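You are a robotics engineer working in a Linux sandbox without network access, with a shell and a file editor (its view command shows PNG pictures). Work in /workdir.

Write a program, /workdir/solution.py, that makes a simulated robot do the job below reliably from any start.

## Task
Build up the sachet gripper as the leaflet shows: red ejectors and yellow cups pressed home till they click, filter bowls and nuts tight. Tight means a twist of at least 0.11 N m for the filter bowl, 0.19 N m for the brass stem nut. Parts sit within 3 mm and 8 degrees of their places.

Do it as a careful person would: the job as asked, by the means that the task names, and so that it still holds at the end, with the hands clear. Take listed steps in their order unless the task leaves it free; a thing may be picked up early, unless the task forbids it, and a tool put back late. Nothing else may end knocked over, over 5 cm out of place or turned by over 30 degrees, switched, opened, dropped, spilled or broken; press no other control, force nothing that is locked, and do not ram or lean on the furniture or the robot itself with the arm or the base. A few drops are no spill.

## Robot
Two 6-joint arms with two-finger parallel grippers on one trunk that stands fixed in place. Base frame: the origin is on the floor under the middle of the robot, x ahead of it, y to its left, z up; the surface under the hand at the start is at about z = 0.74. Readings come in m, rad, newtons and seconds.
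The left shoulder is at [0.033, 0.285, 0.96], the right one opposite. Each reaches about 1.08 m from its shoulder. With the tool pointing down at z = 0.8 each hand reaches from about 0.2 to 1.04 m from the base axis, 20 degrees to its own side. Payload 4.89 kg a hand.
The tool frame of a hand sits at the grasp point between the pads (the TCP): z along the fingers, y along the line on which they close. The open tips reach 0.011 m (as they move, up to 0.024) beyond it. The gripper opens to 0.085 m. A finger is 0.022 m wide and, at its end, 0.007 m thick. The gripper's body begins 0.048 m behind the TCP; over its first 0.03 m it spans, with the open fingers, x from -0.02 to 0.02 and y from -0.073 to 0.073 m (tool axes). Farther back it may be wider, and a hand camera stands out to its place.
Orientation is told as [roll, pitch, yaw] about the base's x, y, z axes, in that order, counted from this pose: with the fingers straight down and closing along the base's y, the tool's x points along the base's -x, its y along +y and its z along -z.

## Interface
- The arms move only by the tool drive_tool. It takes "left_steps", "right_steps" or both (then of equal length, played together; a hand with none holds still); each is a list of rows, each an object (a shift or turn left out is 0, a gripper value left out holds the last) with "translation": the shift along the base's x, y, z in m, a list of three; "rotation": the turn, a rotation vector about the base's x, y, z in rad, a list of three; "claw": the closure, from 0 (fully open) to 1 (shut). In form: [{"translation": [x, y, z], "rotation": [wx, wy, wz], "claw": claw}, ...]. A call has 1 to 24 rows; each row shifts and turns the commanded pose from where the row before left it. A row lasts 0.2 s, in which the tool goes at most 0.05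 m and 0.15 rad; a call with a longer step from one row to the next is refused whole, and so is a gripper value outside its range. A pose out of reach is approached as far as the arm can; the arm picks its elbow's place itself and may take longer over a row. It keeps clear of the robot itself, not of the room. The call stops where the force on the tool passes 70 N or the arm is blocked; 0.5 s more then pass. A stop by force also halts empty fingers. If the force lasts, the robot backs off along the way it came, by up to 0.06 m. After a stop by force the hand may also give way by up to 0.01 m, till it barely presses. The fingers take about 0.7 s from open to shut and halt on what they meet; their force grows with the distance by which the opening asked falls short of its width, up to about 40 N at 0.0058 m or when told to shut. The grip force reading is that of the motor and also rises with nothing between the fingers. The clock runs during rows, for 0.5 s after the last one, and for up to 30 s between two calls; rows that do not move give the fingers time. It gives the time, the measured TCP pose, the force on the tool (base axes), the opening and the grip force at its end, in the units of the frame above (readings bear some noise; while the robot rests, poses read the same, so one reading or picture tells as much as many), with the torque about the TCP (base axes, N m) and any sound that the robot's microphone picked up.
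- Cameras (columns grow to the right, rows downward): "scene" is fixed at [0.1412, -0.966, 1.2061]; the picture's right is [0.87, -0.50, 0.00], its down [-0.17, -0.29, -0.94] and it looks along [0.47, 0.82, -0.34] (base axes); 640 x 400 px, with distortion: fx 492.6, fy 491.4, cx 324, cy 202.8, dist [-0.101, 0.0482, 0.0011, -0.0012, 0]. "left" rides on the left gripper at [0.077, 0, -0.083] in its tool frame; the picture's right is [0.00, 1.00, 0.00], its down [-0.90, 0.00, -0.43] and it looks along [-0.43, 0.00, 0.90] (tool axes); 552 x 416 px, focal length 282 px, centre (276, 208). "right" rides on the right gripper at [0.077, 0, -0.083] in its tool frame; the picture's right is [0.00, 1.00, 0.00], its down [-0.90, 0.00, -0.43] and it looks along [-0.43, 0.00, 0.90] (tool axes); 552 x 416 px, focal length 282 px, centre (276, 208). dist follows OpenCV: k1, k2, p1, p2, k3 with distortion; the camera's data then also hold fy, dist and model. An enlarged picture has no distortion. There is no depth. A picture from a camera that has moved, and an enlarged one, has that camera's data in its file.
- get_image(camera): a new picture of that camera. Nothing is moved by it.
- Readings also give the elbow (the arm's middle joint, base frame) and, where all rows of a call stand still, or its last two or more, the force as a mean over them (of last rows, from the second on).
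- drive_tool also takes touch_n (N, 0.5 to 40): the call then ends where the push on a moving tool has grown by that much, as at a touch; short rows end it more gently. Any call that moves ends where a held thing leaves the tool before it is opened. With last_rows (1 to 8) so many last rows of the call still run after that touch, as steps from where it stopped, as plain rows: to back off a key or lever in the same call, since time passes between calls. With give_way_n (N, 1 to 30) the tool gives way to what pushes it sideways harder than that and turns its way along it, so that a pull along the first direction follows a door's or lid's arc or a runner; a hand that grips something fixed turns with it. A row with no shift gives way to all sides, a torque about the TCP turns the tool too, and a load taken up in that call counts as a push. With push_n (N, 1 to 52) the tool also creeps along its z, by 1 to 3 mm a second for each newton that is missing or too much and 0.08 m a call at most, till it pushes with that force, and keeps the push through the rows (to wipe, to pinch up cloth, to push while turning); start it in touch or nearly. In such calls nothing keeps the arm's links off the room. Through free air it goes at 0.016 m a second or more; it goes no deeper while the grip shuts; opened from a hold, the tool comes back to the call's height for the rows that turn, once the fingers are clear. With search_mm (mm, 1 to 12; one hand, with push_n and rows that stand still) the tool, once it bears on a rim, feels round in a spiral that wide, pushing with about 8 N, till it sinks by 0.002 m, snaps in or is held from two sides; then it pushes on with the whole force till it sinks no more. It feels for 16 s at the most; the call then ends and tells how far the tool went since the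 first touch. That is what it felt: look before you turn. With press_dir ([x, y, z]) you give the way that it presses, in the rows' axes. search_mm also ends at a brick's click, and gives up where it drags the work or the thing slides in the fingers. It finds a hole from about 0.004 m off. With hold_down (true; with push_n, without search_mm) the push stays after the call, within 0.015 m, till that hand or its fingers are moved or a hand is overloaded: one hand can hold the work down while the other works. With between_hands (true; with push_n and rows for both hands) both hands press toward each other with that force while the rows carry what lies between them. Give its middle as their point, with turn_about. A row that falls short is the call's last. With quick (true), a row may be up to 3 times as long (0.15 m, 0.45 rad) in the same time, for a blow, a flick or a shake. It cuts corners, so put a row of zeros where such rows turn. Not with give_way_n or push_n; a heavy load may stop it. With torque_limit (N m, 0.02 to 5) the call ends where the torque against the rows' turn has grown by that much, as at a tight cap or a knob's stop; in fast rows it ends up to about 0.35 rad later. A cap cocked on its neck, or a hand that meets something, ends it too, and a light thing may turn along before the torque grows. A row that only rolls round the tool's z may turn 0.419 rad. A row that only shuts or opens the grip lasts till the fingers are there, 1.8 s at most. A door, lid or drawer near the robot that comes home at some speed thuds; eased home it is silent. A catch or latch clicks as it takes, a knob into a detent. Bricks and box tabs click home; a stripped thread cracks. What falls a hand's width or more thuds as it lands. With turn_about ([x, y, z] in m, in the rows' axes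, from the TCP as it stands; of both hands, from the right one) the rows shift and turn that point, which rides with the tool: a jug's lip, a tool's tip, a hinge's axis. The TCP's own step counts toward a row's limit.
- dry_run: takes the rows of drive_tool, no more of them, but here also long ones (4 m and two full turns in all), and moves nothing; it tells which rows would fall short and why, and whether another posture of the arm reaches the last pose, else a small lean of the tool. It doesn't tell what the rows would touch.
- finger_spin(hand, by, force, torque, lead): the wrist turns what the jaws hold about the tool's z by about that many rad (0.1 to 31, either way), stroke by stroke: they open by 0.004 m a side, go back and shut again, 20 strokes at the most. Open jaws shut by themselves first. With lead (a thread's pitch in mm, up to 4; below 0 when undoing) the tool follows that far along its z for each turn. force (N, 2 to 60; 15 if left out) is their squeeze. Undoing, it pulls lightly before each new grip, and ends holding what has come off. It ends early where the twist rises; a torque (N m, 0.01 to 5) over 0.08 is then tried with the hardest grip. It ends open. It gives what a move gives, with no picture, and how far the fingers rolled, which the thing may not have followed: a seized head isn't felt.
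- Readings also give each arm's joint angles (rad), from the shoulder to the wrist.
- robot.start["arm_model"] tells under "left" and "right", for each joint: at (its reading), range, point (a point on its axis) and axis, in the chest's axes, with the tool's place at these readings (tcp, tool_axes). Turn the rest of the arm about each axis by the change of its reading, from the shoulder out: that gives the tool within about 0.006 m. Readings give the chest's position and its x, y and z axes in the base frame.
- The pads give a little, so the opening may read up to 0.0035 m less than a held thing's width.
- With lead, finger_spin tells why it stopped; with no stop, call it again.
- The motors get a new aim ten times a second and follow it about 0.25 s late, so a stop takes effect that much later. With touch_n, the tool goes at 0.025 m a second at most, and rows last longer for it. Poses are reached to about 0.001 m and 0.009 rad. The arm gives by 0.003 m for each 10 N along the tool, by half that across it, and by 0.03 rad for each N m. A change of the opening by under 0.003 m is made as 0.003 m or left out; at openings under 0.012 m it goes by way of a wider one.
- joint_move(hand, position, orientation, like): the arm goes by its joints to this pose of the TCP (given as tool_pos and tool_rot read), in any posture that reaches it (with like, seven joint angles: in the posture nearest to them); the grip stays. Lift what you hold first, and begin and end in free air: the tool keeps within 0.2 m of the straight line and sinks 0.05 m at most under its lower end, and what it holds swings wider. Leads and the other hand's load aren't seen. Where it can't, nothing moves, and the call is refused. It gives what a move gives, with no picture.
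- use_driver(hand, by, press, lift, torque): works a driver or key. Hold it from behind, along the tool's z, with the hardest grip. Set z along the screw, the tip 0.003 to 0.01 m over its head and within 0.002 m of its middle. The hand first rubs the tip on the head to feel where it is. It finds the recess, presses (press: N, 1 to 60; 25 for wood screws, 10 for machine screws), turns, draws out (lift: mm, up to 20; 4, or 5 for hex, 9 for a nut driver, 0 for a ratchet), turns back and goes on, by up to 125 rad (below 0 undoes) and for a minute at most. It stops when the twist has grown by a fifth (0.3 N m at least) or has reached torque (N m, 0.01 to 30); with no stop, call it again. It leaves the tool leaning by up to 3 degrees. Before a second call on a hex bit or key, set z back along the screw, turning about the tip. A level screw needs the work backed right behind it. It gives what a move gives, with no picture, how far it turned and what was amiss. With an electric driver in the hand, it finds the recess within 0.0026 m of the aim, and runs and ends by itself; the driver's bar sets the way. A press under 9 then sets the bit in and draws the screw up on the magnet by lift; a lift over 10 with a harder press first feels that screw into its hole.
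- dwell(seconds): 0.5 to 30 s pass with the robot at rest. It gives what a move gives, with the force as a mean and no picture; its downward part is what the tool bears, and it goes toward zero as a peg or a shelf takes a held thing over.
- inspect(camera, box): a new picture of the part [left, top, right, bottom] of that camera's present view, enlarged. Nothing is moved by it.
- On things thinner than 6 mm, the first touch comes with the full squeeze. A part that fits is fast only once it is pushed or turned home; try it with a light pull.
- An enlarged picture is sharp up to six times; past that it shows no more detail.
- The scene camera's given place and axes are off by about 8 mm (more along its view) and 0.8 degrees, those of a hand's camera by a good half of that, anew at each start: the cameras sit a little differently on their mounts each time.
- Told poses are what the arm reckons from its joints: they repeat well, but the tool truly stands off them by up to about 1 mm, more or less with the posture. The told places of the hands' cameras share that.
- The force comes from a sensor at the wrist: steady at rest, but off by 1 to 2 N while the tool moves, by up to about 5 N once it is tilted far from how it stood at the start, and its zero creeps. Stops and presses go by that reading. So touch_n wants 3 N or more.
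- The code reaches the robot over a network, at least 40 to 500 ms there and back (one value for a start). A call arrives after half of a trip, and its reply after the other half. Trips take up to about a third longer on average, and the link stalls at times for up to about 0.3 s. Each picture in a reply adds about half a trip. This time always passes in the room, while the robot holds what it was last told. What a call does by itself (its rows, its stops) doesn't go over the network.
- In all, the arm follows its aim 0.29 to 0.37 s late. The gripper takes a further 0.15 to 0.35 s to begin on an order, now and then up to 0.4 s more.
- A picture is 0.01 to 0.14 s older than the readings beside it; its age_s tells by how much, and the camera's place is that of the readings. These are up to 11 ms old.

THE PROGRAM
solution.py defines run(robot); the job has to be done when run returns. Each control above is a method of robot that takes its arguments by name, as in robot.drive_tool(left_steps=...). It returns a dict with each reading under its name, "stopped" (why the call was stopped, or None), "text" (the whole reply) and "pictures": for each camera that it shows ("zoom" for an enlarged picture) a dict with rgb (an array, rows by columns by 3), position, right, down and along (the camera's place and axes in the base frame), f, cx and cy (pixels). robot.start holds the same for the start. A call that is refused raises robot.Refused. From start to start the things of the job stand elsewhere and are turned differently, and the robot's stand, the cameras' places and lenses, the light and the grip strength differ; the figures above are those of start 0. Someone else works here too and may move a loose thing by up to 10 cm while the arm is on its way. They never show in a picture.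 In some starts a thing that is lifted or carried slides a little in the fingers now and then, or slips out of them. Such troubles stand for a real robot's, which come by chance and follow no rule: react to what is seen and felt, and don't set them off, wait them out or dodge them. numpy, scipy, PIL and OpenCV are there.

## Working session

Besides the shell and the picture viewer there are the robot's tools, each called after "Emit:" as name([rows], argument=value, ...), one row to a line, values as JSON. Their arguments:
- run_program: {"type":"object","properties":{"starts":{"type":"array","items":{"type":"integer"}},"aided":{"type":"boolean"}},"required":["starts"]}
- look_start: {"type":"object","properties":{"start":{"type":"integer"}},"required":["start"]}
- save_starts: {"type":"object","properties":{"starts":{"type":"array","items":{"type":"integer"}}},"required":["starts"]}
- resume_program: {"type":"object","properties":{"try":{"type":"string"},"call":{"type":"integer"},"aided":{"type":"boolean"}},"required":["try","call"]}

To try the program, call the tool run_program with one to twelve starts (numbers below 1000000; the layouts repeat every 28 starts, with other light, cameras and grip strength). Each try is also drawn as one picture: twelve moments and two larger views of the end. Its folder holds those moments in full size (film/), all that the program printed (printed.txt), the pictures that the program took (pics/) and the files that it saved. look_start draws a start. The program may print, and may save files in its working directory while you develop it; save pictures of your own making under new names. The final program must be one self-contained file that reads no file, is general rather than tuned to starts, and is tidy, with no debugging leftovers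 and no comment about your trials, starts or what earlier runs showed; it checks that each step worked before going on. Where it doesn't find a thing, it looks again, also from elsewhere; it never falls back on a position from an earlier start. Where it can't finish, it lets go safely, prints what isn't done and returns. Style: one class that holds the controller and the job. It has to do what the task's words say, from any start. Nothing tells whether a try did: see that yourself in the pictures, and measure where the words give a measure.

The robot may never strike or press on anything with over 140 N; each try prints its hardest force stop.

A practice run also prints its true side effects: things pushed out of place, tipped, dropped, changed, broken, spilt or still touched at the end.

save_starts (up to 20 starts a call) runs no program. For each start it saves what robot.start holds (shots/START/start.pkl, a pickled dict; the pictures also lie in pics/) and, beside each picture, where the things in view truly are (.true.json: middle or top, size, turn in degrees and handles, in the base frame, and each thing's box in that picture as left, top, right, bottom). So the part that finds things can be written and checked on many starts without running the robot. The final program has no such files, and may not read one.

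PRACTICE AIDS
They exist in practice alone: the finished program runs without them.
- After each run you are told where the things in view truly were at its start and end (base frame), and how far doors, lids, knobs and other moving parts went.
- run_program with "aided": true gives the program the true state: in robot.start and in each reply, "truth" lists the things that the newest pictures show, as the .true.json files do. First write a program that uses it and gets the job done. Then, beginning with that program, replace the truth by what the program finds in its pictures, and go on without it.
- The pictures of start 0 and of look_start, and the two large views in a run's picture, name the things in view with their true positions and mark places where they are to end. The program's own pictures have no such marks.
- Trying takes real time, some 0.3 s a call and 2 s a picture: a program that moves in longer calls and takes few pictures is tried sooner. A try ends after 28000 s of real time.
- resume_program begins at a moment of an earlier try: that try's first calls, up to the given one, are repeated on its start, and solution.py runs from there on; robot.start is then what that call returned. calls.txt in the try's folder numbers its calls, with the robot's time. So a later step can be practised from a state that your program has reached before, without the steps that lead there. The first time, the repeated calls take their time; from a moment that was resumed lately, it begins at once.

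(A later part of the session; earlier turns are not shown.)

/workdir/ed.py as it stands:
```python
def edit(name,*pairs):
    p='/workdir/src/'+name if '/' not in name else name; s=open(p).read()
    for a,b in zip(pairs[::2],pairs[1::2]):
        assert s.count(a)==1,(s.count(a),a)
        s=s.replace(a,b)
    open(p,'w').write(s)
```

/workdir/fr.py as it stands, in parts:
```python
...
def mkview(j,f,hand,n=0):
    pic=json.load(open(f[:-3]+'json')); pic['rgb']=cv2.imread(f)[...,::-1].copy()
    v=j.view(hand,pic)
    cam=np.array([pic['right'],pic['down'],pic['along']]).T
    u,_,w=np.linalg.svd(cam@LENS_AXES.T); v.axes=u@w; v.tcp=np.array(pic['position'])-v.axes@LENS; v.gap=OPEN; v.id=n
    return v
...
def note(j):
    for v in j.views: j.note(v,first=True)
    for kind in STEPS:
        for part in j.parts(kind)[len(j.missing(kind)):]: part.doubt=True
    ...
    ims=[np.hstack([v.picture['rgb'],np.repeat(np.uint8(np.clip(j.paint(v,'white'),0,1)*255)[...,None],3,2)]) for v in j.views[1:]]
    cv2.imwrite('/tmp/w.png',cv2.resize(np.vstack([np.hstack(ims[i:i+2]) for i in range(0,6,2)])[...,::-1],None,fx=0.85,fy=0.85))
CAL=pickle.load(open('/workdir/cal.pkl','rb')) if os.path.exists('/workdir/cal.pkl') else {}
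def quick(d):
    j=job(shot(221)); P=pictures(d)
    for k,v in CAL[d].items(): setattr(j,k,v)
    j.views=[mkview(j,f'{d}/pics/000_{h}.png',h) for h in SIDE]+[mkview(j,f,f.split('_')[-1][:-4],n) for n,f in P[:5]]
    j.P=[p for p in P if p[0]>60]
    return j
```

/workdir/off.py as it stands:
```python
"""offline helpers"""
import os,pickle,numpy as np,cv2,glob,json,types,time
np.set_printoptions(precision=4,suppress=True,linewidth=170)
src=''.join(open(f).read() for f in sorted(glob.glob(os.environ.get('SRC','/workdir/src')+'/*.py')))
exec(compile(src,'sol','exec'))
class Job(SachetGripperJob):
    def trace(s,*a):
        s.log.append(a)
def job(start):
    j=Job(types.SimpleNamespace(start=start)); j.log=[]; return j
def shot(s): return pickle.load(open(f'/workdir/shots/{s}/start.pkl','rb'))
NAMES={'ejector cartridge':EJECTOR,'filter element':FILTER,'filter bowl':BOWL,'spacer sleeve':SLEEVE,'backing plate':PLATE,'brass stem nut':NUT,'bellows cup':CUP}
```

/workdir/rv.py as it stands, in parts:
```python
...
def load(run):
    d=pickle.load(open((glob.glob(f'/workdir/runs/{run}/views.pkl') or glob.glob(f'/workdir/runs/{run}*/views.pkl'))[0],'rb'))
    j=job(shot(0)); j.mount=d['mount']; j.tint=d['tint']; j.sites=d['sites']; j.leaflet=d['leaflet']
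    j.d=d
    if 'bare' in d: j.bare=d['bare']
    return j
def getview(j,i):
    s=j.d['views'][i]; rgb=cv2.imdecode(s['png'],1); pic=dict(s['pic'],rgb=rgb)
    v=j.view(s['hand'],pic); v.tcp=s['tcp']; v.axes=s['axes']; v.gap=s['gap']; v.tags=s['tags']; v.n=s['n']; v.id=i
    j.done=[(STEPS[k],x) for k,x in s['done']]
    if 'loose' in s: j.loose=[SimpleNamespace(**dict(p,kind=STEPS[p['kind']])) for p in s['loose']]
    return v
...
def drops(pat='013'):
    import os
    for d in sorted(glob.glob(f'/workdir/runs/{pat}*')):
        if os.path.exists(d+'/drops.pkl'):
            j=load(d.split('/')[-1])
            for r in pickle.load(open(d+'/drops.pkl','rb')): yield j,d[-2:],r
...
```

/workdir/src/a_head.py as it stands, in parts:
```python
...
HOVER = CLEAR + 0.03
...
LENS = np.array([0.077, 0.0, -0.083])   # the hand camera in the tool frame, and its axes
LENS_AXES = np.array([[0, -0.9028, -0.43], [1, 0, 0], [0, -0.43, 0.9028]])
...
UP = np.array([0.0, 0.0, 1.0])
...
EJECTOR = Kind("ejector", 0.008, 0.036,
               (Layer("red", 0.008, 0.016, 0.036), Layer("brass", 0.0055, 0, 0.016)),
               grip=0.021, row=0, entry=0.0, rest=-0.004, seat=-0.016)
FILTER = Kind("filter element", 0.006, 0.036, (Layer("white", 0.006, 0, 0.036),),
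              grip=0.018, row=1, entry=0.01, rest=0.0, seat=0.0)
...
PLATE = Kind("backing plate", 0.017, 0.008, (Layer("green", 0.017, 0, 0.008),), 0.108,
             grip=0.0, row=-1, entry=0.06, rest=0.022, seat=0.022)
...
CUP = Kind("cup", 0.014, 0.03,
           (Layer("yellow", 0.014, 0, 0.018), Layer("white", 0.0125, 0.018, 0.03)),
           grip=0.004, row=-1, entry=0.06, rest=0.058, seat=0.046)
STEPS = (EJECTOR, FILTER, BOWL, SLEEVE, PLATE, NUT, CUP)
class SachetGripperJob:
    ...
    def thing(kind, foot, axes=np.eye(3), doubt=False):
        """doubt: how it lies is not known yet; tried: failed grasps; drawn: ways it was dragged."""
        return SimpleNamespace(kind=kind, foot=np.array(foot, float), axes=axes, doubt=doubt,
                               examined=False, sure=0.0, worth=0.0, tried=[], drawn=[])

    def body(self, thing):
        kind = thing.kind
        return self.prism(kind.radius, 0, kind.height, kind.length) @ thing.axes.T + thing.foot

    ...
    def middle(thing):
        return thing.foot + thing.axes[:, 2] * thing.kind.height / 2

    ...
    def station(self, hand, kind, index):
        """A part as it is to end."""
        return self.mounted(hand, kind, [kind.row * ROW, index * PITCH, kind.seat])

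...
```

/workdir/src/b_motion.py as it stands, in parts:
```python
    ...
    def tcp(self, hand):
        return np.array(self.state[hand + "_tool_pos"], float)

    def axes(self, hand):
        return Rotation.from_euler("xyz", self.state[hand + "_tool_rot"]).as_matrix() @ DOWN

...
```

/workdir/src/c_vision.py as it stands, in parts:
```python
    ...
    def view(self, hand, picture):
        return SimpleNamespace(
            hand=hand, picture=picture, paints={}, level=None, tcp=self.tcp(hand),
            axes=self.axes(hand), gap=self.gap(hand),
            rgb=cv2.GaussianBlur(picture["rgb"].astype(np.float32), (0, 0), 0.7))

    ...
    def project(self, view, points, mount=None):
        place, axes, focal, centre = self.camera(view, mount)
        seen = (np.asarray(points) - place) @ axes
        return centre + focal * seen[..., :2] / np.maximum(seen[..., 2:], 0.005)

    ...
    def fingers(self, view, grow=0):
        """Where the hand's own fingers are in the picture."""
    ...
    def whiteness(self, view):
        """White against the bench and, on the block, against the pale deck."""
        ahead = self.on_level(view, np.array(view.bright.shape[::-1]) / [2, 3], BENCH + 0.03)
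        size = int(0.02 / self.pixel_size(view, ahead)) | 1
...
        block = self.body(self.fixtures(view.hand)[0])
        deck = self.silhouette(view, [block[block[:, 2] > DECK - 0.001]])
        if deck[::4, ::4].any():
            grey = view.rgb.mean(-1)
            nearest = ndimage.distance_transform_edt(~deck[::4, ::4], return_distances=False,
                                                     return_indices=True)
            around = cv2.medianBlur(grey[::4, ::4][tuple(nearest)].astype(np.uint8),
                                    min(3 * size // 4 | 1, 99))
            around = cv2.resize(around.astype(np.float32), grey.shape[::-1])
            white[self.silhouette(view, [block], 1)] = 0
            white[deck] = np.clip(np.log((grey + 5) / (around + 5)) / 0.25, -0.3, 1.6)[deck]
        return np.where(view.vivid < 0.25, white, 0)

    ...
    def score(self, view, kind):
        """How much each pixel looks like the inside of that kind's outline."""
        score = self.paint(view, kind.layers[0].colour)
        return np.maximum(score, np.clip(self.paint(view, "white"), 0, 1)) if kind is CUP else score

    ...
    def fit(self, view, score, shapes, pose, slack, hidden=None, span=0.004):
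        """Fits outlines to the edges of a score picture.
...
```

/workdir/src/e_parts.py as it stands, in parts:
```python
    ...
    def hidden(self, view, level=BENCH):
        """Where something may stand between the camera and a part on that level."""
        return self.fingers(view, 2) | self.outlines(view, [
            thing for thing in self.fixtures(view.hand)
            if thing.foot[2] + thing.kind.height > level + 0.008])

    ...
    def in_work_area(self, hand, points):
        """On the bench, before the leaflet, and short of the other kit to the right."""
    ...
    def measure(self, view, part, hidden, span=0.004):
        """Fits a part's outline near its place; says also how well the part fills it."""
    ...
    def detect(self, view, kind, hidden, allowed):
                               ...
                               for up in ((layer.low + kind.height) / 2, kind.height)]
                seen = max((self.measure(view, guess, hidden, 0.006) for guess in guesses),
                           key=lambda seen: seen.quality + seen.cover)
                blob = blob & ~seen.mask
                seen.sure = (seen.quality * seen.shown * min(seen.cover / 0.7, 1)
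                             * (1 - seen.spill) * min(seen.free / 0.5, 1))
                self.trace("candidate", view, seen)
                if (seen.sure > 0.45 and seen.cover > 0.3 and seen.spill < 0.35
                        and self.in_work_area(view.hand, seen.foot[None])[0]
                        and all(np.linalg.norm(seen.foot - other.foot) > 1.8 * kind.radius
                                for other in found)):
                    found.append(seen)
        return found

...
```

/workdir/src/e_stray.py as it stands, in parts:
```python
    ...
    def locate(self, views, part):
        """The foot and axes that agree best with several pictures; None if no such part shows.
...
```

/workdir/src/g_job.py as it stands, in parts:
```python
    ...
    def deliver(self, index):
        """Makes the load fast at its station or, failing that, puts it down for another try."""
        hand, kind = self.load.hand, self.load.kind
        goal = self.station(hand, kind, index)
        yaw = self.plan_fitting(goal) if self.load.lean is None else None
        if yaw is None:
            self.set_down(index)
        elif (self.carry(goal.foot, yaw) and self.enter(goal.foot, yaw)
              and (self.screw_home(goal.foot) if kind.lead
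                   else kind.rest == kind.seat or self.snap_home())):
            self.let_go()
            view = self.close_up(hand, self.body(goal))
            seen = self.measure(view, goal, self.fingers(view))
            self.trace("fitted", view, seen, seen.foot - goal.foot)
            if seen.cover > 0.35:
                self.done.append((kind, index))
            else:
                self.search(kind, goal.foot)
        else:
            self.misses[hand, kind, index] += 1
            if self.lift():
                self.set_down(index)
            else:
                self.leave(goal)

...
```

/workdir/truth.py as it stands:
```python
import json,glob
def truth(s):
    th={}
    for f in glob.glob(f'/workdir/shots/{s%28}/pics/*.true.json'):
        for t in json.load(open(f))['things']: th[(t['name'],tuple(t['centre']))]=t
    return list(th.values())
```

```bash
cd /workdir; python3 - <<'E'
from ed import edit
edit('e_parts.py',
'''                        and self.in_work_area(view.hand, seen.foot[None])[0]
''','''                        and self.in_work_area(view.hand, seen.foot + [[kind.radius, 0, 0]])[0]
''')
E
export OMP_NUM_THREADS=1 OPENBLAS_NUM_THREADS=1
cat > t40.py <<'E'
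from rv import *
import sys
from multiprocessing import Pool
def one(d):
    j=load(d.split('/')[-1]); out=[]
    for i,s in enumerate(j.d['views']):
        for t in s['tags']:
            k=STEPS[t['kind']]
            if k in (FILTER,CUP) and t['tag'] in ('look','fitted'):
                try: v=getview(j,i)
                except Exception as e: continue
                p=j.thing(k,t['foot']-t['rest'][0],t['axes'])
                m=j.measure(v,p,j.hidden(v,p.foot[2]) if t['tag']=='look' else j.fingers(v))
                out.append(((d,i,k.name,t['tag']),np.r_[m.foot[:2],m.quality,m.cover,m.shift]))
    return out
ds=[os.path.dirname(f) for r in ('012','015','018','019','020','021') for f in sorted(glob.glob(f'runs/{r}_*/views.pkl'))]
with Pool(2) as P: R=dict(sum(P.map(one,ds,1),[]))
pickle.dump(R,open(sys.argv[1],'wb')); print(len(ds),len(R))
E
python3 t40.py /tmp/new.pkl; SRC=src_v9_final3 python3 t40.py /tmp/old.pkl; python3 - <<'E'
import pickle,numpy as np
np.set_printoptions(precision=2,suppress=True)
N,O=(pickle.load(open(f'/tmp/{x}.pkl','rb')) for x in ('new','old'))
for k in ('filter element','cup'):
  for t in ('look','fitted'):
    K=[x for x in N if x[2:]==(k,t)]
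    if not K: continue
    n=np.array([N[x] for x in K]); o=np.array([O[x] for x in K]); d=np.linalg.norm(n[:,:2]-o[:,:2],axis=1)*1e3
    print(k,t,len(K),'diff',np.percentile(d,[50,90,100]),'q',np.percentile(o[:,2],[0,5,50]),np.percentile(n[:,2],[0,5,50]),'cover',np.percentile(o[:,3],[0,5,50]),np.percentile(n[:,3],[0,5,50]),'shift',np.percentile(o[:,4],[50,90])*1e3,np.percentile(n[:,4],[50,90])*1e3)
    for x,dd in zip(K,d):
        if dd>0.5: print('   ',x,round(dd,2),O[x][2:],N[x][2:])
E
cat t17.py | head -40
```

```text
42 520
42 520
filter element look 145 diff [0.25 0.41 1.28] q [0.38 0.79 0.84] [0.56 0.78 0.84] cover [0.33 0.5  0.91] [0.86 0.96 0.97] shift [0.48 0.99] [0.53 1.1 ]
    ('runs/015_start114', 31, 'filter element', 'look') 0.61 [0.83 0.96 0.  ] [0.85 0.98 0.  ]
    ('runs/015_start114', 106, 'filter element', 'look') 1.28 [0.38 0.84 0.  ] [0.56 0.86 0.01]
    ('runs/015_start118', 63, 'filter element', 'look') 0.58 [0.84 0.39 0.  ] [0.81 0.97 0.  ]
    ('runs/018_start169', 103, 'filter element', 'look') 0.53 [0.86 0.95 0.  ] [0.84 0.98 0.  ]
    ('runs/018_start172', 71, 'filter element', 'look') 0.52 [0.8  0.54 0.  ] [0.84 0.97 0.  ]
    ('runs/019_start179', 81, 'filter element', 'look') 0.62 [0.87 0.95 0.  ] [0.85 0.98 0.  ]
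filter element fitted 113 diff [0.   0.05 0.58] q [0.41 0.53 0.64] [0.41 0.53 0.65] cover [0.39 0.42 0.68] [0.39 0.42 0.68] shift [0.45 0.9 ] [0.48 0.9 ]
    ('runs/012_start28', 45, 'filter element', 'fitted') 0.58 [0.61 0.67 0.  ] [0.63 0.69 0.  ]
cup look 152 diff [0.06 0.14 0.39] q [0.  0.9 1. ] [0.   0.96 1.  ] cover [0.   0.82 0.98] [0. 1. 1.] shift [0.43 0.84] [0.44 0.84]
cup fitted 110 diff [0.   0.09 0.15] q [0.58 0.79 0.93] [0.58 0.8  0.94] cover [0.38 0.48 0.69] [0.4  0.48 0.7 ] shift [0.31 0.67] [0.31 0.65]
from rv import *
T=[]
def ring(j,v,top):
    r,a=np.meshgrid(np.arange(0.0072,0.0108,0.0003),np.arange(48)*np.pi/24)
    P=np.dstack([r*np.cos(a),r*np.sin(a),0*r])+top
    u=j.project(v,P); g=j.sample(np.log(v.rgb.mean(-1)+5),u)
    ok=(j.sample(np.float32(j.hidden(v,top[2]-0.014)),u)<0.01).all(1)
    return np.ptp(g[ok],axis=1)
for j,s,r in drops():
    if r['kind']!=5: continue
    c=np.array(r['truth']['centre']); o=[]
    for k in (2,3,4):
        v=getview(j,r['first']+k); o.append(ring(j,v,c+0.007*UP)); T.append(crop(j,v,c,0.02,200))
    print(s,r['truth']['tilt'],[len(x) for x in o],np.percentile(np.concatenate(o),[25,50,75]).round(2))
for d in sorted(glob.glob('runs/012*')):
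    j=load(d[5:]); L=[]
    for i,s in enumerate(j.d['views']):
        for t in s['tags']:
            if t['tag']=='look' and t['kind']==5:
                v=getview(j,i); x=ring(j,v,t['foot']+0.014*UP); L.append(round(float(np.median(x)),2) if len(x) else None)
    print(d,L)
tiles(T,6)
```

```bash
cd /workdir; export OMP_NUM_THREADS=1 OPENBLAS_NUM_THREADS=1; cat > t41.py <<'E'
from rv import *
from truth import truth
N,O=(pickle.load(open(f'/tmp/{x}.pkl','rb')) for x in ('new','old'))
R={}
for d in sorted({x[0] for x in N}):
    P=pickle.load(open(d+'/views.pkl','rb')); T=truth(int(d.split('start')[1]))
    for i,s in enumerate(P['views']):
        for t in s['tags']:
            k=STEPS[t['kind']]
            if t['tag']!='look' or k is PLATE: continue
            tt=[np.array(x['centre'][:2]) for x in T if NAMES.get(x['name']) is k and np.linalg.norm(x['centre'][:2]-t['foot'][:2])<0.004]
            if not tt: continue
            ax=s['axes'][:2,:2]
            if k in (FILTER,CUP):
                for nm,X in (('new',N),('old',O)): R.setdefault(k.name+nm,[]).append((X[d,i,k.name,'look'][:2]-tt[0])@ax)
            else: R.setdefault(k.name,[]).append((t['foot'][:2]-tt[0])@ax)
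for k,v in R.items(): print(k,len(v),np.mean(v,0)*1e3,np.std(v,0)*1e3)
E
python3 t41.py; cat > t42.py <<'E'
from rv import *
from multiprocessing import Pool
D=[(j,s,r) for j,s,r in drops() if r['kind'] in (1,6)]
def one(n):
    j,s,r=D[n]; k=STEPS[r['kind']]; c=np.array(r['truth']['centre'])
    vs=[getview(j,r['first']+i) for i in (2,3,4)]
    j.loose=[p for p in j.loose if np.linalg.norm(j.middle(p)-c)>0.012]
    if not j.bare.any(): j.bare[:]=True
    p=j.thing(k,c+[0.005,-0.005,0]-k.height/2*UP,doubt=True); j.log=[]
    x=j.locate(vs,p)
    if x: p.foot,p.axes=x
    return s,k.name,c,r['truth']['tilt'],np.round(j.log[-1][2:],2),x and ((j.middle(p)-c).round(4)*1e3,round(np.degrees(np.arccos(p.axes[2,2]))))
with Pool(2) as P:
    for r in P.imap(one,range(len(D))): print(*r)
E
python3 t42.py; echo OLD; SRC=src_v9_final3 python3 t42.py
```

```text
ejector 119 [ 0.5    -0.0814] [0.5734 0.5108]
filter elementnew 115 [ 0.1627 -0.1247] [0.546  0.5462]
filter elementold 115 [ 0.1205 -0.1082] [0.5555 0.5349]
filter bowl 75 [0.668  0.0146] [0.5353 0.5465]
spacer sleeve 119 [ 0.0064 -0.0657] [0.5767 0.6309]
stem nut 80 [-0.2461  0.0257] [0.6611 0.6295]
cupnew 83 [-0.143  -0.0113] [0.5792 0.78  ]
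cupold 83 [-0.0845 -0.0151] [0.5888 0.7791]
56 filter element [0.695 0.018 0.746] 90 [ 3.48  0.99 -0.96] (array([ 0.3, -0.5,  0. ]), 90)
56 cup [ 0.597 -0.193  0.81 ] 0 [ 0.79  0.72 -1.71] (array([-0.3, -0.3,  0. ]), 0)
57 filter element [0.57  0.035 0.813] 0 [ 1.2   0.98 -0.82] (array([0.7, 1. , 0. ]), 0)
58 filter element [0.727 0.231 0.746] 90 [ 3.48  1.   -0.96] (array([0.1, 0.6, 0. ]), 90)
58 cup [ 0.54  -0.08   0.754] 92 [ 1.78  0.91 -0.82] (array([0.6, 0.7, 0. ]), 90)
59 filter element [0.452 0.152 0.746] 90 [ 3.3   0.99 -0.96] (array([0.3, 0.7, 0. ]), 90)
59 cup [0.536 0.084 0.755] 180 [ 2.09  0.98 -0.8 ] (array([-0.2,  0.3,  0. ]), 180)
60 filter element [ 0.545 -0.037  0.758] 0 [ 1.42  0.88 -0.98] (array([-0. ,  0.4,  0. ]), 0)
60 cup [ 0.487 -0.168  0.754] 90 [ 2.03  0.96 -0.59] (array([-0.6, -0.8,  0. ]), 90)
62 filter element [ 0.589 -0.125  0.801] 90 [ 2.69  0.85 -1.  ] (array([-0.1,  0.7,  0. ]), 90)
63 filter element [ 0.596 -0.192  0.746] 90 [ 1.9   0.97 -0.99] (array([-0.2, -0.5,  0. ]), 90)
63 cup [ 0.502 -0.345  0.755] 0 [ 1.29  0.94 -1.17] (array([-0.5, -0.1,  0. ]), 0)
65 filter element [ 0.603 -0.232  0.801] 90 [ 2.03  0.67 -1.  ] (array([ 0. , -0.1,  0. ]), 90)
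65 cup [ 0.713 -0.342  0.754] 90 [ 2.05  0.95 -0.72] (array([-0.9,  0.2,  0. ]), 90)
OLD
56 filter element [0.695 0.018 0.746] 90 [ 3.42  0.97 -0.97] (array([ 0.2, -0.6,  0. ]), 90)
56 cup [ 0.597 -0.193  0.81 ] 0 [ 0.79  0.72 -1.71] (array([-0.3, -0.3,  0. ]), 0)
57 filter element [0.57  0.035 0.813] 0 [ 1.2   0.98 -0.81] (array([0.7, 1. , 0. ]), 0)
58 filter element [0.727 0.231 0.746] 90 [ 3.43  0.98 -0.98] (array([0. , 0.6, 0. ]), 90)
58 cup [ 0.54  -0.08   0.754] 92 [ 1.74  0.88 -0.82] (array([0.5, 0.6, 0. ]), 90)
59 filter element [0.452 0.152 0.746] 90 [ 3.21  0.95 -0.98] (array([0.2, 0.6, 0. ]), 90)
59 cup [0.536 0.084 0.755] 180 [ 2.09  0.98 -0.8 ] (array([-0.2,  0.2,  0. ]), 180)
60 filter element [ 0.545 -0.037  0.758] 0 [ 1.33  0.79 -0.99] (array([0.1, 0.3, 0. ]), 0)
60 cup [ 0.487 -0.168  0.754] 90 [ 2.02  0.95 -0.66] (array([-0.4, -0.5,  0. ]), 90)
62 filter element [ 0.589 -0.125  0.801] 90 [ 2.69  0.85 -1.  ] (array([-0.1,  0.7,  0. ]), 90)
63 filter element [ 0.596 -0.192  0.746] 90 [ 1.86  0.94 -0.99] (array([-0.2, -0.4,  0. ]), 90)
63 cup [ 0.502 -0.345  0.755] 0 [ 1.29  0.94 -1.14] (array([-0.6, -0.1,  0. ]), 0)
65 filter element [ 0.603 -0.232  0.801] 90 [ 2.03  0.67 -1.  ] (array([ 0. , -0.1,  0. ]), 90)
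65 cup [ 0.713 -0.342  0.754] 90 [ 2.04  0.94 -0.73] (array([-0.9,  0.2,  0. ]), 90)
```

```bash
cd /workdir; export OMP_NUM_THREADS=1 OPENBLAS_NUM_THREADS=1; cat > t43.py <<'E'
from fr import *
from multiprocessing import Pool
def one(d):
    j=quick(d); out=[]; hand='left'
    for n,p in j.P:
        if 'zoom' not in p: hand=p.split('_')[-1][:-4]; continue
        pic=json.load(open(p[:-3]+'json')); cam=np.array([pic['right'],pic['down'],pic['along']]).T
        ax=cam@LENS_AXES.T; tcp=np.array(pic['position'])-ax@LENS
        if abs(tcp[2]-HOVER)>0.004: continue
        for k in STEPS:
            if k is PLATE: continue
            for i in (-1,0,1):
                g=j.station(hand,k,i)
                if k in (FILTER,CUP) and np.linalg.norm((g.foot-tcp)[:2])<0.004:
                    out.append((d,n,p,hand,k.name,i))
    # first three at the bowl row are filters, last three at the stem row cups
    F=[o for o in out if o[4]==FILTER.name][:3]; C=[o for o in out if o[4]==CUP.name]; C=C[-3:] if len(C)>=10 else []
    res=[]
    for o in F+C:
        k=FILTER if o[4]==FILTER.name else CUP
        v=mkview(j,o[2],o[3],o[1]); v.gap=2*k.radius+0.01; g=j.station(o[3],k,o[5])
        m=j.measure(v,g,j.fingers(v)); im=v.picture['rgb'].copy()
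        cv2.polylines(im,[cv2.convexHull(j.project(v,j.body(g)).astype(np.int32))],True,(255,0,255),1)
        g2=j.thing(k,g.foot+v.axes@[0,0.022,0]*(1 if o[5]<1 else -1)); m2=j.measure(v,g2,j.fingers(v))
        res.append((o,m.quality,m.cover,cv2.resize(im,(276,208)),cv2.resize(np.uint8(np.clip(j.score(v,k),0,1)*255),(276,208)),m2.quality,m2.cover))
    return res
with Pool(2) as P: R=sum(P.map(one,list(CAL),1),[])
pickle.dump(R,open('/tmp/fit.pkl','wb'))
rows=[]
for k in (FILTER,CUP):
    r=sorted((x for x in R if x[0][4]==k.name),key=lambda x:x[2])
    print(k.name,len(r),[(round(x[1],2),round(x[2],2)) for x in r[:14]]); print(' beside',np.percentile([x[5] for x in r],[50,90,100]),np.percentile([x[6] for x in r],[50,90,100]))
    rows+=[np.hstack([x[3] for x in r[:7]]),np.hstack([np.repeat(x[4][...,None],3,2) for x in r[:7]])]; print([x[0][:2] for x in r[:7]])
cv2.imwrite('/tmp/w.png',np.vstack(rows)[...,::-1])
E
python3 t43.py | sed 's/np.float64//g'
```

```text
filter element 167 [(0.02, (0.0)), (0.05, (0.0)), (0.65, (0.38)), (0.69, (0.38)), (0.73, (0.38)), (0.71, (0.39)), (0.73, (0.4)), (0.64, (0.4)), (0.59, (0.4)), (0.66, (0.41)), (0.66, (0.44)), (0.63, (0.44)), (0.66, (0.44)), (0.64, (0.45))]
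 beside [0.1778 0.4451 0.6818] [0.02   0.3723 0.9841]
[('runs/018_start171', 233), ('runs/018_start174', 1208), ('runs/035_start219', 151), ('runs/032_start207', 149), ('runs/035_start221', 152), ('runs/019_start197', 220), ('runs/018_start175', 431)]
cup 0 []Traceback (most recent call last):
  File "/workdir/t43.py", line 32, in <module>
    print(k.name,len(r),[(round(x[1],2),round(x[2],2)) for x in r[:14]]); print(' beside',np.percentile([x[5] for x in r],[50,90,100]),np.percentile([x[6] for x in r],[50,90,100]))
                                                                                          ~~~~~~~~~~~~~^^^^^^^^^^^^^^^^^^^^^^^^^^^^^^^
    return _quantile_unchecked(
        a, q, axis, out, overwrite_input, method, keepdims, weights)
    return _ureduce(a,
                    func=_quantile_ureduce_func,
    ...<5 lines>...
                    overwrite_input=overwrite_input,
                    method=method)
    r = func(a, **kwargs)
    result = _quantile(arr,
                       quantiles=q,
    ...<2 lines>...
                       out=out,
                       weights=wgt)
    slices_having_nans = np.isnan(arr[-1, ...])
                                  ~~~^^^^^^^^^
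IndexError: index -1 is out of bounds for axis 0 with size 0
```

View /tmp/w.png

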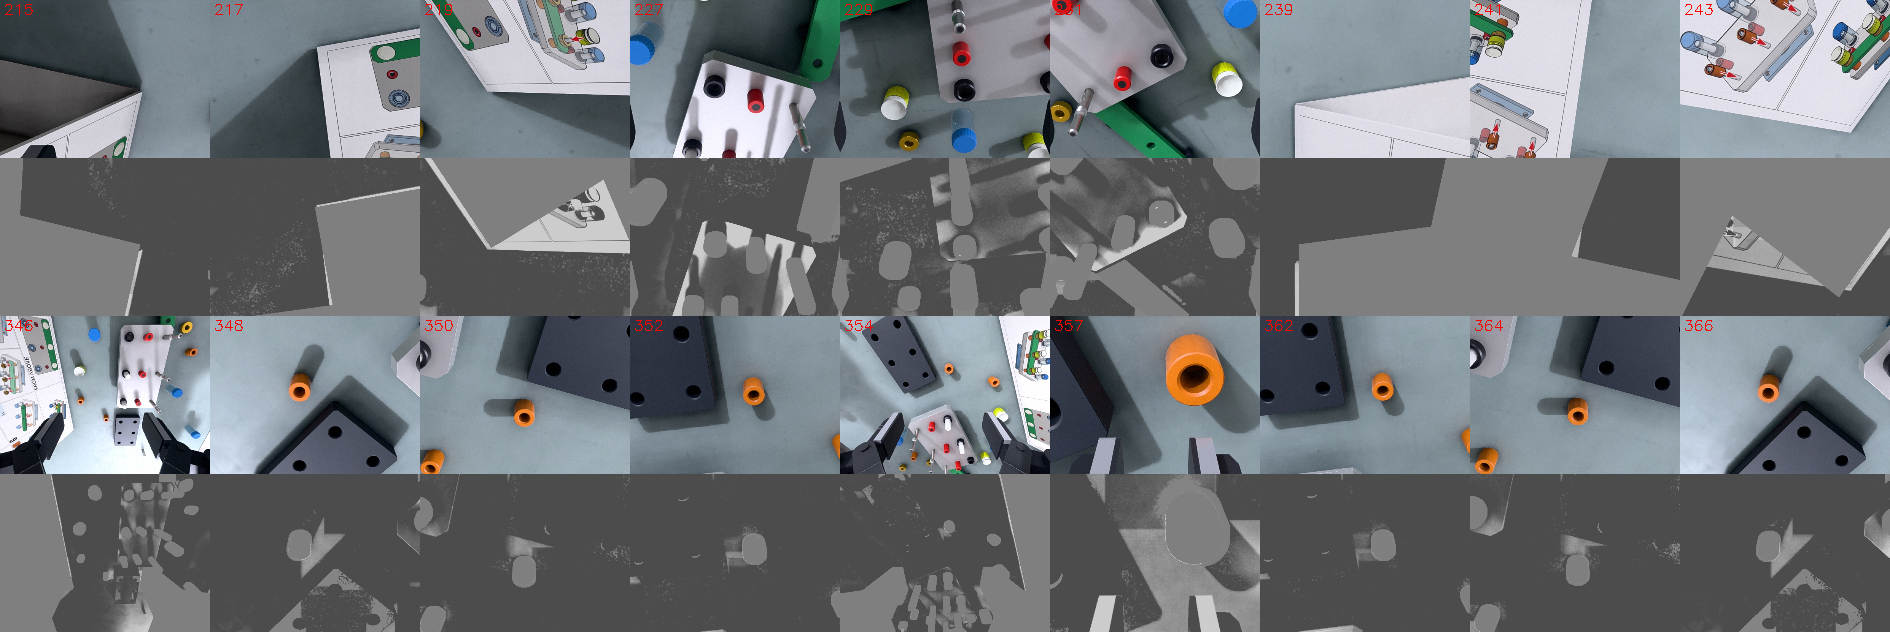

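```bash
cd /workdir; python3 - <<'E'
import pickle,numpy as np,cv2
R=pickle.load(open('/tmp/fit.pkl','rb')); r=sorted(R,key=lambda x:x[2])
cv2.imwrite('/tmp/w.png',np.vstack([np.hstack([x[3] for x in r[:7]]),np.hstack([np.repeat(x[4][...,None],3,2) for x in r[:7]])])[...,::-1])
E
```

```text
(no output)
```

View /tmp/w.png

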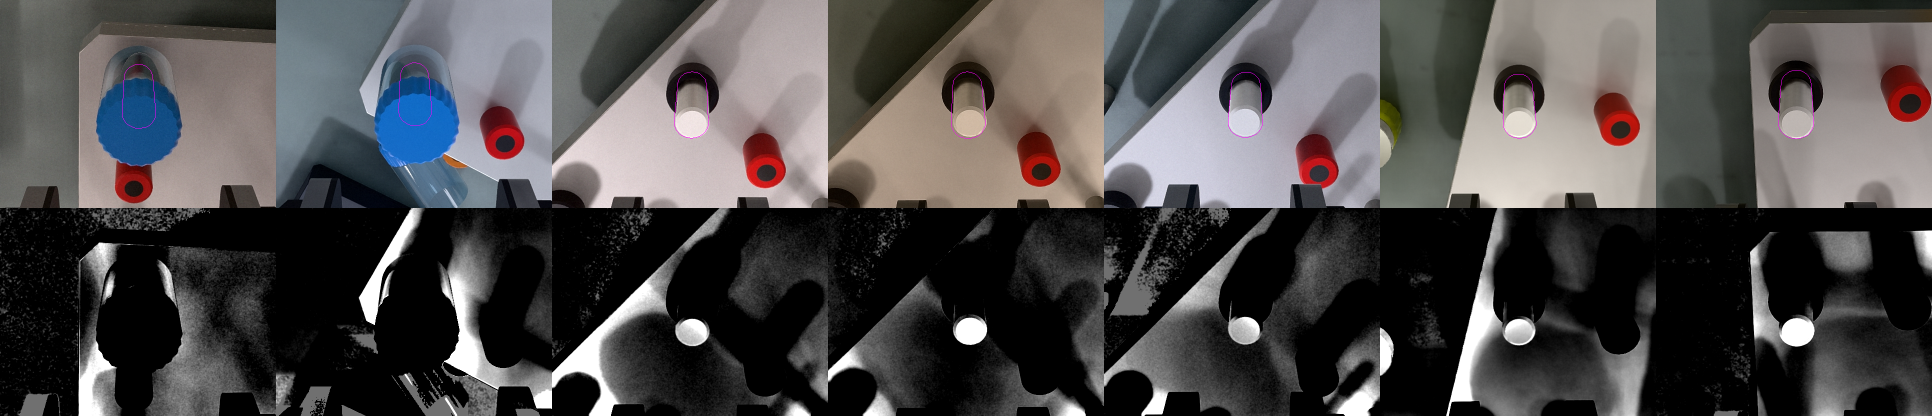

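```bash
cd /workdir; export OMP_NUM_THREADS=1 OPENBLAS_NUM_THREADS=1; cp -r src src_tmp; python3 - <<'E'
from ed import edit
edit('c_vision.py',
"""            white[deck] = np.clip(np.log((grey + 5) / (around + 5)) / 0.25, -0.3, 1.6)[deck]
""","""            lighter = np.log((grey + 5) / (around + 5))[deck] / 0.25
            white[deck] = np.clip(lighter, np.minimum(-lighter - 0.2, 0.33), 1.6)   # or in shade
""")
edit('g_job.py',"if seen.cover > 0.35:","if seen.cover > 0.28:")
E
cat > t44.py <<'E'
from fr import *
from multiprocessing import Pool
j=quick('runs/035_start221'); note(j)
for k in (EJECTOR,FILTER): j.loose=[p for p in j.loose if p.kind is not k]
sets=[]; cur=[]; hand='right'
for n,p in j.P:
    if 'zoom' not in p: hand=p.split('_')[-1][:-4]; cur=[]; continue
    cur.append((n,p,hand))
    if len(cur)==3: sets.append(cur); cur=[]
def one(a):
    s,i=a; j.done=[(EJECTOR,i) for i in (-1,0,1)]+[(FILTER,1-i)]
    vs=[mkview(j,p,h,n) for n,p,h in s]; g=j.station('right',FILTER,i)
    u=np.array([j.project(v,j.body(g)) for v in vs])
    if u.min()<10 or u[...,0].max()>542 or u[...,1].max()>406 or any(j.fingers(v)[int(x[:,1].mean()),int(x[:,0].mean())] for v,x in zip(vs,u)): return None
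    j.log=[]; r=j.locate(vs,g)
    return s[0][0],i,np.round(j.log[-1][2:],2),r and ((r[0]-g.foot).round(4)*1e3,r[1][:,2].round(2))
with Pool(2) as P:
    for r in P.imap(one,[(s,i) for s in sets if 210<s[0][0]<760 for i in (0,1)]):
        if r: print(*r,flush=True)
E
python3 t44.py; echo OLD;  SRC=src_tmp python3 t44.py; python3 t42.py; python3 t35.py 480 | grep "0.80[345]"
```

```text
283 0 [ 1.21  0.93 -1.  ] (array([-0.1, -0.1,  0. ]), array([0., 0., 1.]))
283 1 [ 1.19  0.78 -0.57] (array([10.3,  7.6,  2.1]), array([-0.32, -0.23,  0.92]))
339 0 [ 1.12  0.72 -0.63] (array([-12.6,  -8.6,  10.3]), array([0.87, 0.5 , 0.  ]))
540 0 [ 1.04  0.89 -0.99] (array([-0. , -0.2, -1.1]), array([0., 0., 1.]))
589 0 [ 1.25  0.95 -0.99] (array([-0.4, -0.1, -1.1]), array([0., 0., 1.]))
589 1 [ 1.15  0.61 -0.27] None
708 0 [ 1.01  0.75 -0.97] (array([-0. , -0.3, -1.1]), array([0., 0., 1.]))
754 1 [ 1.71  0.99 -0.49] (array([-0.1,  0.3,  0. ]), array([0., 0., 1.]))
OLD
283 0 [ 1.21  0.93 -1.  ] (array([-0.1,  0. ,  0. ]), array([0., 0., 1.]))
283 1 [ 1.08  0.82 -0.9 ] (array([-0.1, -0. , -0.7]), array([0., 0., 1.]))
339 0 [ 1.09  0.69 -0.68] (array([18.8,  9.6, 11. ]), array([-0.87, -0.5 ,  0.  ]))
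540 0 [ 1.02  0.87 -0.99] (array([-0. , -0.3, -1.1]), array([0., 0., 1.]))
589 0 [ 1.24  0.95 -0.99] (array([-0.3, -0.1, -1.1]), array([0., 0., 1.]))
589 1 [ 1.15  0.68 -0.16] None
708 0 [ 0.93  0.65 -0.97] (array([ 0. , -0.3, -1.3]), array([0., 0., 1.]))
754 1 [ 1.71  0.99 -0.55] (array([-0.1,  0.3,  0. ]), array([0., 0., 1.]))
56 filter element [0.695 0.018 0.746] 90 [ 3.48  0.99 -0.96] (array([ 0.3, -0.5,  0. ]), 90)
56 cup [ 0.597 -0.193  0.81 ] 0 [ 0.8   0.73 -1.87] (array([-0.3, -0.4,  0. ]), 0)
57 filter element [0.57  0.035 0.813] 0 [ 1.2   0.98 -0.77] (array([0.6, 1.1, 0. ]), 0)
58 filter element [0.727 0.231 0.746] 90 [ 3.48  1.   -0.96] (array([0.1, 0.6, 0. ]), 90)
58 cup [ 0.54  -0.08   0.754] 92 [ 1.78  0.91 -0.82] (array([0.6, 0.7, 0. ]), 90)
59 filter element [0.452 0.152 0.746] 90 [ 3.3   0.99 -0.96] (array([0.3, 0.7, 0. ]), 90)
59 cup [0.536 0.084 0.755] 180 [ 2.09  0.98 -0.8 ] (array([-0.2,  0.3,  0. ]), 180)
60 filter element [ 0.545 -0.037  0.758] 0 [ 1.42  0.88 -0.98] (array([-0. ,  0.4,  0. ]), 0)
60 cup [ 0.487 -0.168  0.754] 90 [ 2.03  0.96 -0.59] (array([-0.6, -0.8,  0. ]), 90)
62 filter element [ 0.589 -0.125  0.801] 90 [ 2.82  0.92 -1.  ] (array([0. , 0.9, 0. ]), 90)
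63 filter element [ 0.596 -0.192  0.746] 90 [ 1.9   0.97 -0.99] (array([-0.2, -0.5,  0. ]), 90)
63 cup [ 0.502 -0.345  0.755] 0 [ 1.29  0.94 -1.17] (array([-0.5, -0.1,  0. ]), 0)
65 filter element [ 0.603 -0.232  0.801] 90 [ 2.29  0.83 -0.99] (array([-0.1, -1. ,  0. ]), 90)
65 cup [ 0.713 -0.342  0.754] 90 [ 2.05  0.95 -0.72] (array([-0.9,  0.2,  0. ]), 90)
227 [ 0.704 -0.351  0.804] [ 1.89  0.86 -0.06] None
251 [ 0.902 -0.341  0.805] [1.88 0.99 0.72] None
261 [ 0.671 -0.358  0.804] [ 1.07  0.81 -0.2 ] None
277 [ 0.655 -0.355  0.804] [ 1.26  0.72 -0.27] None
283 [ 0.72  -0.214  0.804] [ 0.77  0.55 -0.64] None
339 [ 0.73  -0.308  0.804] [ 1.53  0.87 -0.24] None
376 [ 0.907 -0.341  0.805] [2.01 1.   0.9 ] None
382 [ 0.703 -0.353  0.804] [ 1.32  0.83 -0.12] None
406 [ 0.895 -0.344  0.805] [1.84 0.99 0.89] None
416 [ 0.734 -0.349  0.803] [ 1.48  0.85 -0.11] None
426 [ 0.655 -0.354  0.803] [ 1.5   0.82 -0.16] None
456 [ 0.619 -0.2    0.804] [ 0.52  0.32 -0.37] None
```

```bash
cd /workdir; ls; diff -r src src_tmp; echo ----; diff -r src src_v9_final3
```

```text
__pycache__
ba0.py
c0.npy
cal.pkl
cases.py
dev.py
ed.py
endview.py
events.py
fin.py
final_v1.py
final_v2.py
final_v3.py
fr.py
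lg.sh
lg2.sh
lg3.sh
lib.py
mk.sh
mkcases.py
mont.py
off.py
pics
probe_read.py
runs
rv.py
seq.py
shots
slides.py
solution.py
src
src_tmp
src_v1
src_v2
src_v3
src_v4
src_v5_final1
src_v6_shove
src_v7_final2
src_v8
src_v9_final3
start0
t1.py
t10.py
t11.py
t12.py
t13.py
t14.py
t15.py
t16.py
t17.py
t18.py
t19.py
t2.py
t20.py
t21.py
t22.py
t23.py
t24.py
t25.py
t26.py
t27.py
t28.py
t29.py
t3.py
t30.py
t31.py
t32.py
t33.py
t34.py
t35.py
t36.py
t37.py
t38.py
t39.py
t4.py
t40.py
t41.py
t42.py
t43.py
t44.py
t5.py
t6.py
t7.py
t8.py
t9.py
truth.py
vw.py
x_case.py
x_deck.py
x_drag.py
x_drop.py
x_inj.py
x_stat.py
x_survey.py
x_survey1.py
x_tq.py
diff -r src/c_vision.py src_tmp/c_vision.py
122,123c122
<             lighter = np.log((grey + 5) / (around + 5))[deck] / 0.25
<             white[deck] = np.clip(lighter, np.minimum(-lighter - 0.2, 0.33), 1.6)   # or in shade
---
>             white[deck] = np.clip(np.log((grey + 5) / (around + 5)) / 0.25, -0.3, 1.6)[deck]
diff -r src/g_job.py src_tmp/g_job.py
277c277
<             if seen.cover > 0.28:
---
>             if seen.cover > 0.35:
----
diff -r src/c_vision.py src_v9_final3/c_vision.py
103,111c103,106
<         light, warm = (cv2.blur(image, (3, 3)) for image in (view.bright, view.warm))
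<         light_round, warm_round = (cv2.morphologyEx(image, cv2.MORPH_OPEN, np.ones((size, size)))
<                                    for image in (light, warm))
<         bright = (view.bright + 0.05) / np.clip(light_round + 0.13, 0.75, 1.1)
<         # Hue sets the bounds: a white side in shade is dim, the bench between shadows bright.
<         least = np.minimum(18 * (warm - warm_round) - 0.4, 0.44) - (view.bright < 0.5)
<         most = 0.3 + 25 * (warm - 0.925) + 2 * (view.rgb.max(-1) > 240)
<         white = np.minimum(np.log(bright) / 0.55 + 3 * (view.warm - 0.92), most)
<         white = np.clip(np.maximum(white, least), -0.3, 1.6)
---
>         bright = view.bright + 0.05
>         bright /= np.clip(cv2.morphologyEx(cv2.blur(bright, (3, 3)), cv2.MORPH_OPEN,
>                                            np.ones((size, size))) + 0.08, 0.75, 1.1)
>         white = np.clip(np.log(bright) / 0.55 + 3 * (view.warm - 0.92), -0.3, 1.6)
122,123c117
<             lighter = np.log((grey + 5) / (around + 5))[deck] / 0.25
<             white[deck] = np.clip(lighter, np.minimum(-lighter - 0.2, 0.33), 1.6)   # or in shade
---
>             white[deck] = np.clip(np.log((grey + 5) / (around + 5)) / 0.25, -0.3, 1.6)[deck]
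diff -r src/e_parts.py src_v9_final3/e_parts.py
97c97
<                         and self.in_work_area(view.hand, seen.foot + [[kind.radius, 0, 0]])[0]
---
>                         and self.in_work_area(view.hand, seen.foot[None])[0]
104c104
<         """Whether the part's place is in plain view, from well above, and lacks its colour."""
---
>         """Whether the part's place is in plain view and lacks its colour."""
106,108c106
<         sight = self.camera(view)[0] - part.foot
<         return (sight[2] > np.hypot(*sight[:2])
<                 and spot.any() and not spot[[0, -1]].any() and not spot[:, [0, -1]].any()
---
>         return (spot.any() and not spot[[0, -1]].any() and not spot[:, [0, -1]].any()
diff -r src/e_stray.py src_v9_final3/e_stray.py
19,20c19
<         ground = self.ground(view) + [0.008 * (colour == "white"), 0, 0]    # the leaflet's edge
<         plain = ~self.fingers(view, 4) & self.in_work_area(view.hand, ground)
---
>         plain = ~self.fingers(view, 4) & self.in_work_area(view.hand, self.ground(view))
187c186
<                 or self.is_phantom(views[0].hand, self.thing(kind, foot, axes))):
---
>                 or self.is_glare(views[0].hand, self.thing(kind, foot, axes))):
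191,197c190,194
<     def is_phantom(self, hand, part):
<         """No part floats or is sunk; glare on the deck looks like a filter element in the block."""
<         points = self.shell(part)
<         apart, heights = self.block_distance(hand, points), points[:, 2]
<         highest = DECK + 0.075 if apart.min() < 0.01 else BENCH + 0.045
<         return (not BENCH - 0.015 < heights.min() < highest or part.kind is FILTER
<                 and np.any((apart == 0) & (np.abs(heights - DECK + 0.011) < 0.008)))
---
>     def is_glare(self, hand, part):
>         """Glare on the deck looks like a filter element that is partly sunk into the block."""
>         points = self.body(part)
>         return part.kind is FILTER and np.any((self.block_distance(hand, points) == 0)
>                                               & (np.abs(points[:, 2] - DECK + 0.011) < 0.008))
diff -r src/g_job.py src_v9_final3/g_job.py
277c277
<             if seen.cover > 0.28:
---
>             if seen.cover > 0.35:
```

```bash
cd /workdir; cp src_tmp/c_vision.py src/c_vision.py; diff -r src src_tmp; python3 fin.py; cp solution.py final_v4.py; cp -r src src_v10_final4; wc solution.py; python3 -c "import solution"; python3 endview.py 035
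```

```text
diff -r src/g_job.py src_tmp/g_job.py
277c277
<             if seen.cover > 0.28:
---
>             if seen.cover > 0.35:
1788 lines
 1788 11161 95861 solution.py
(640, 400)
```

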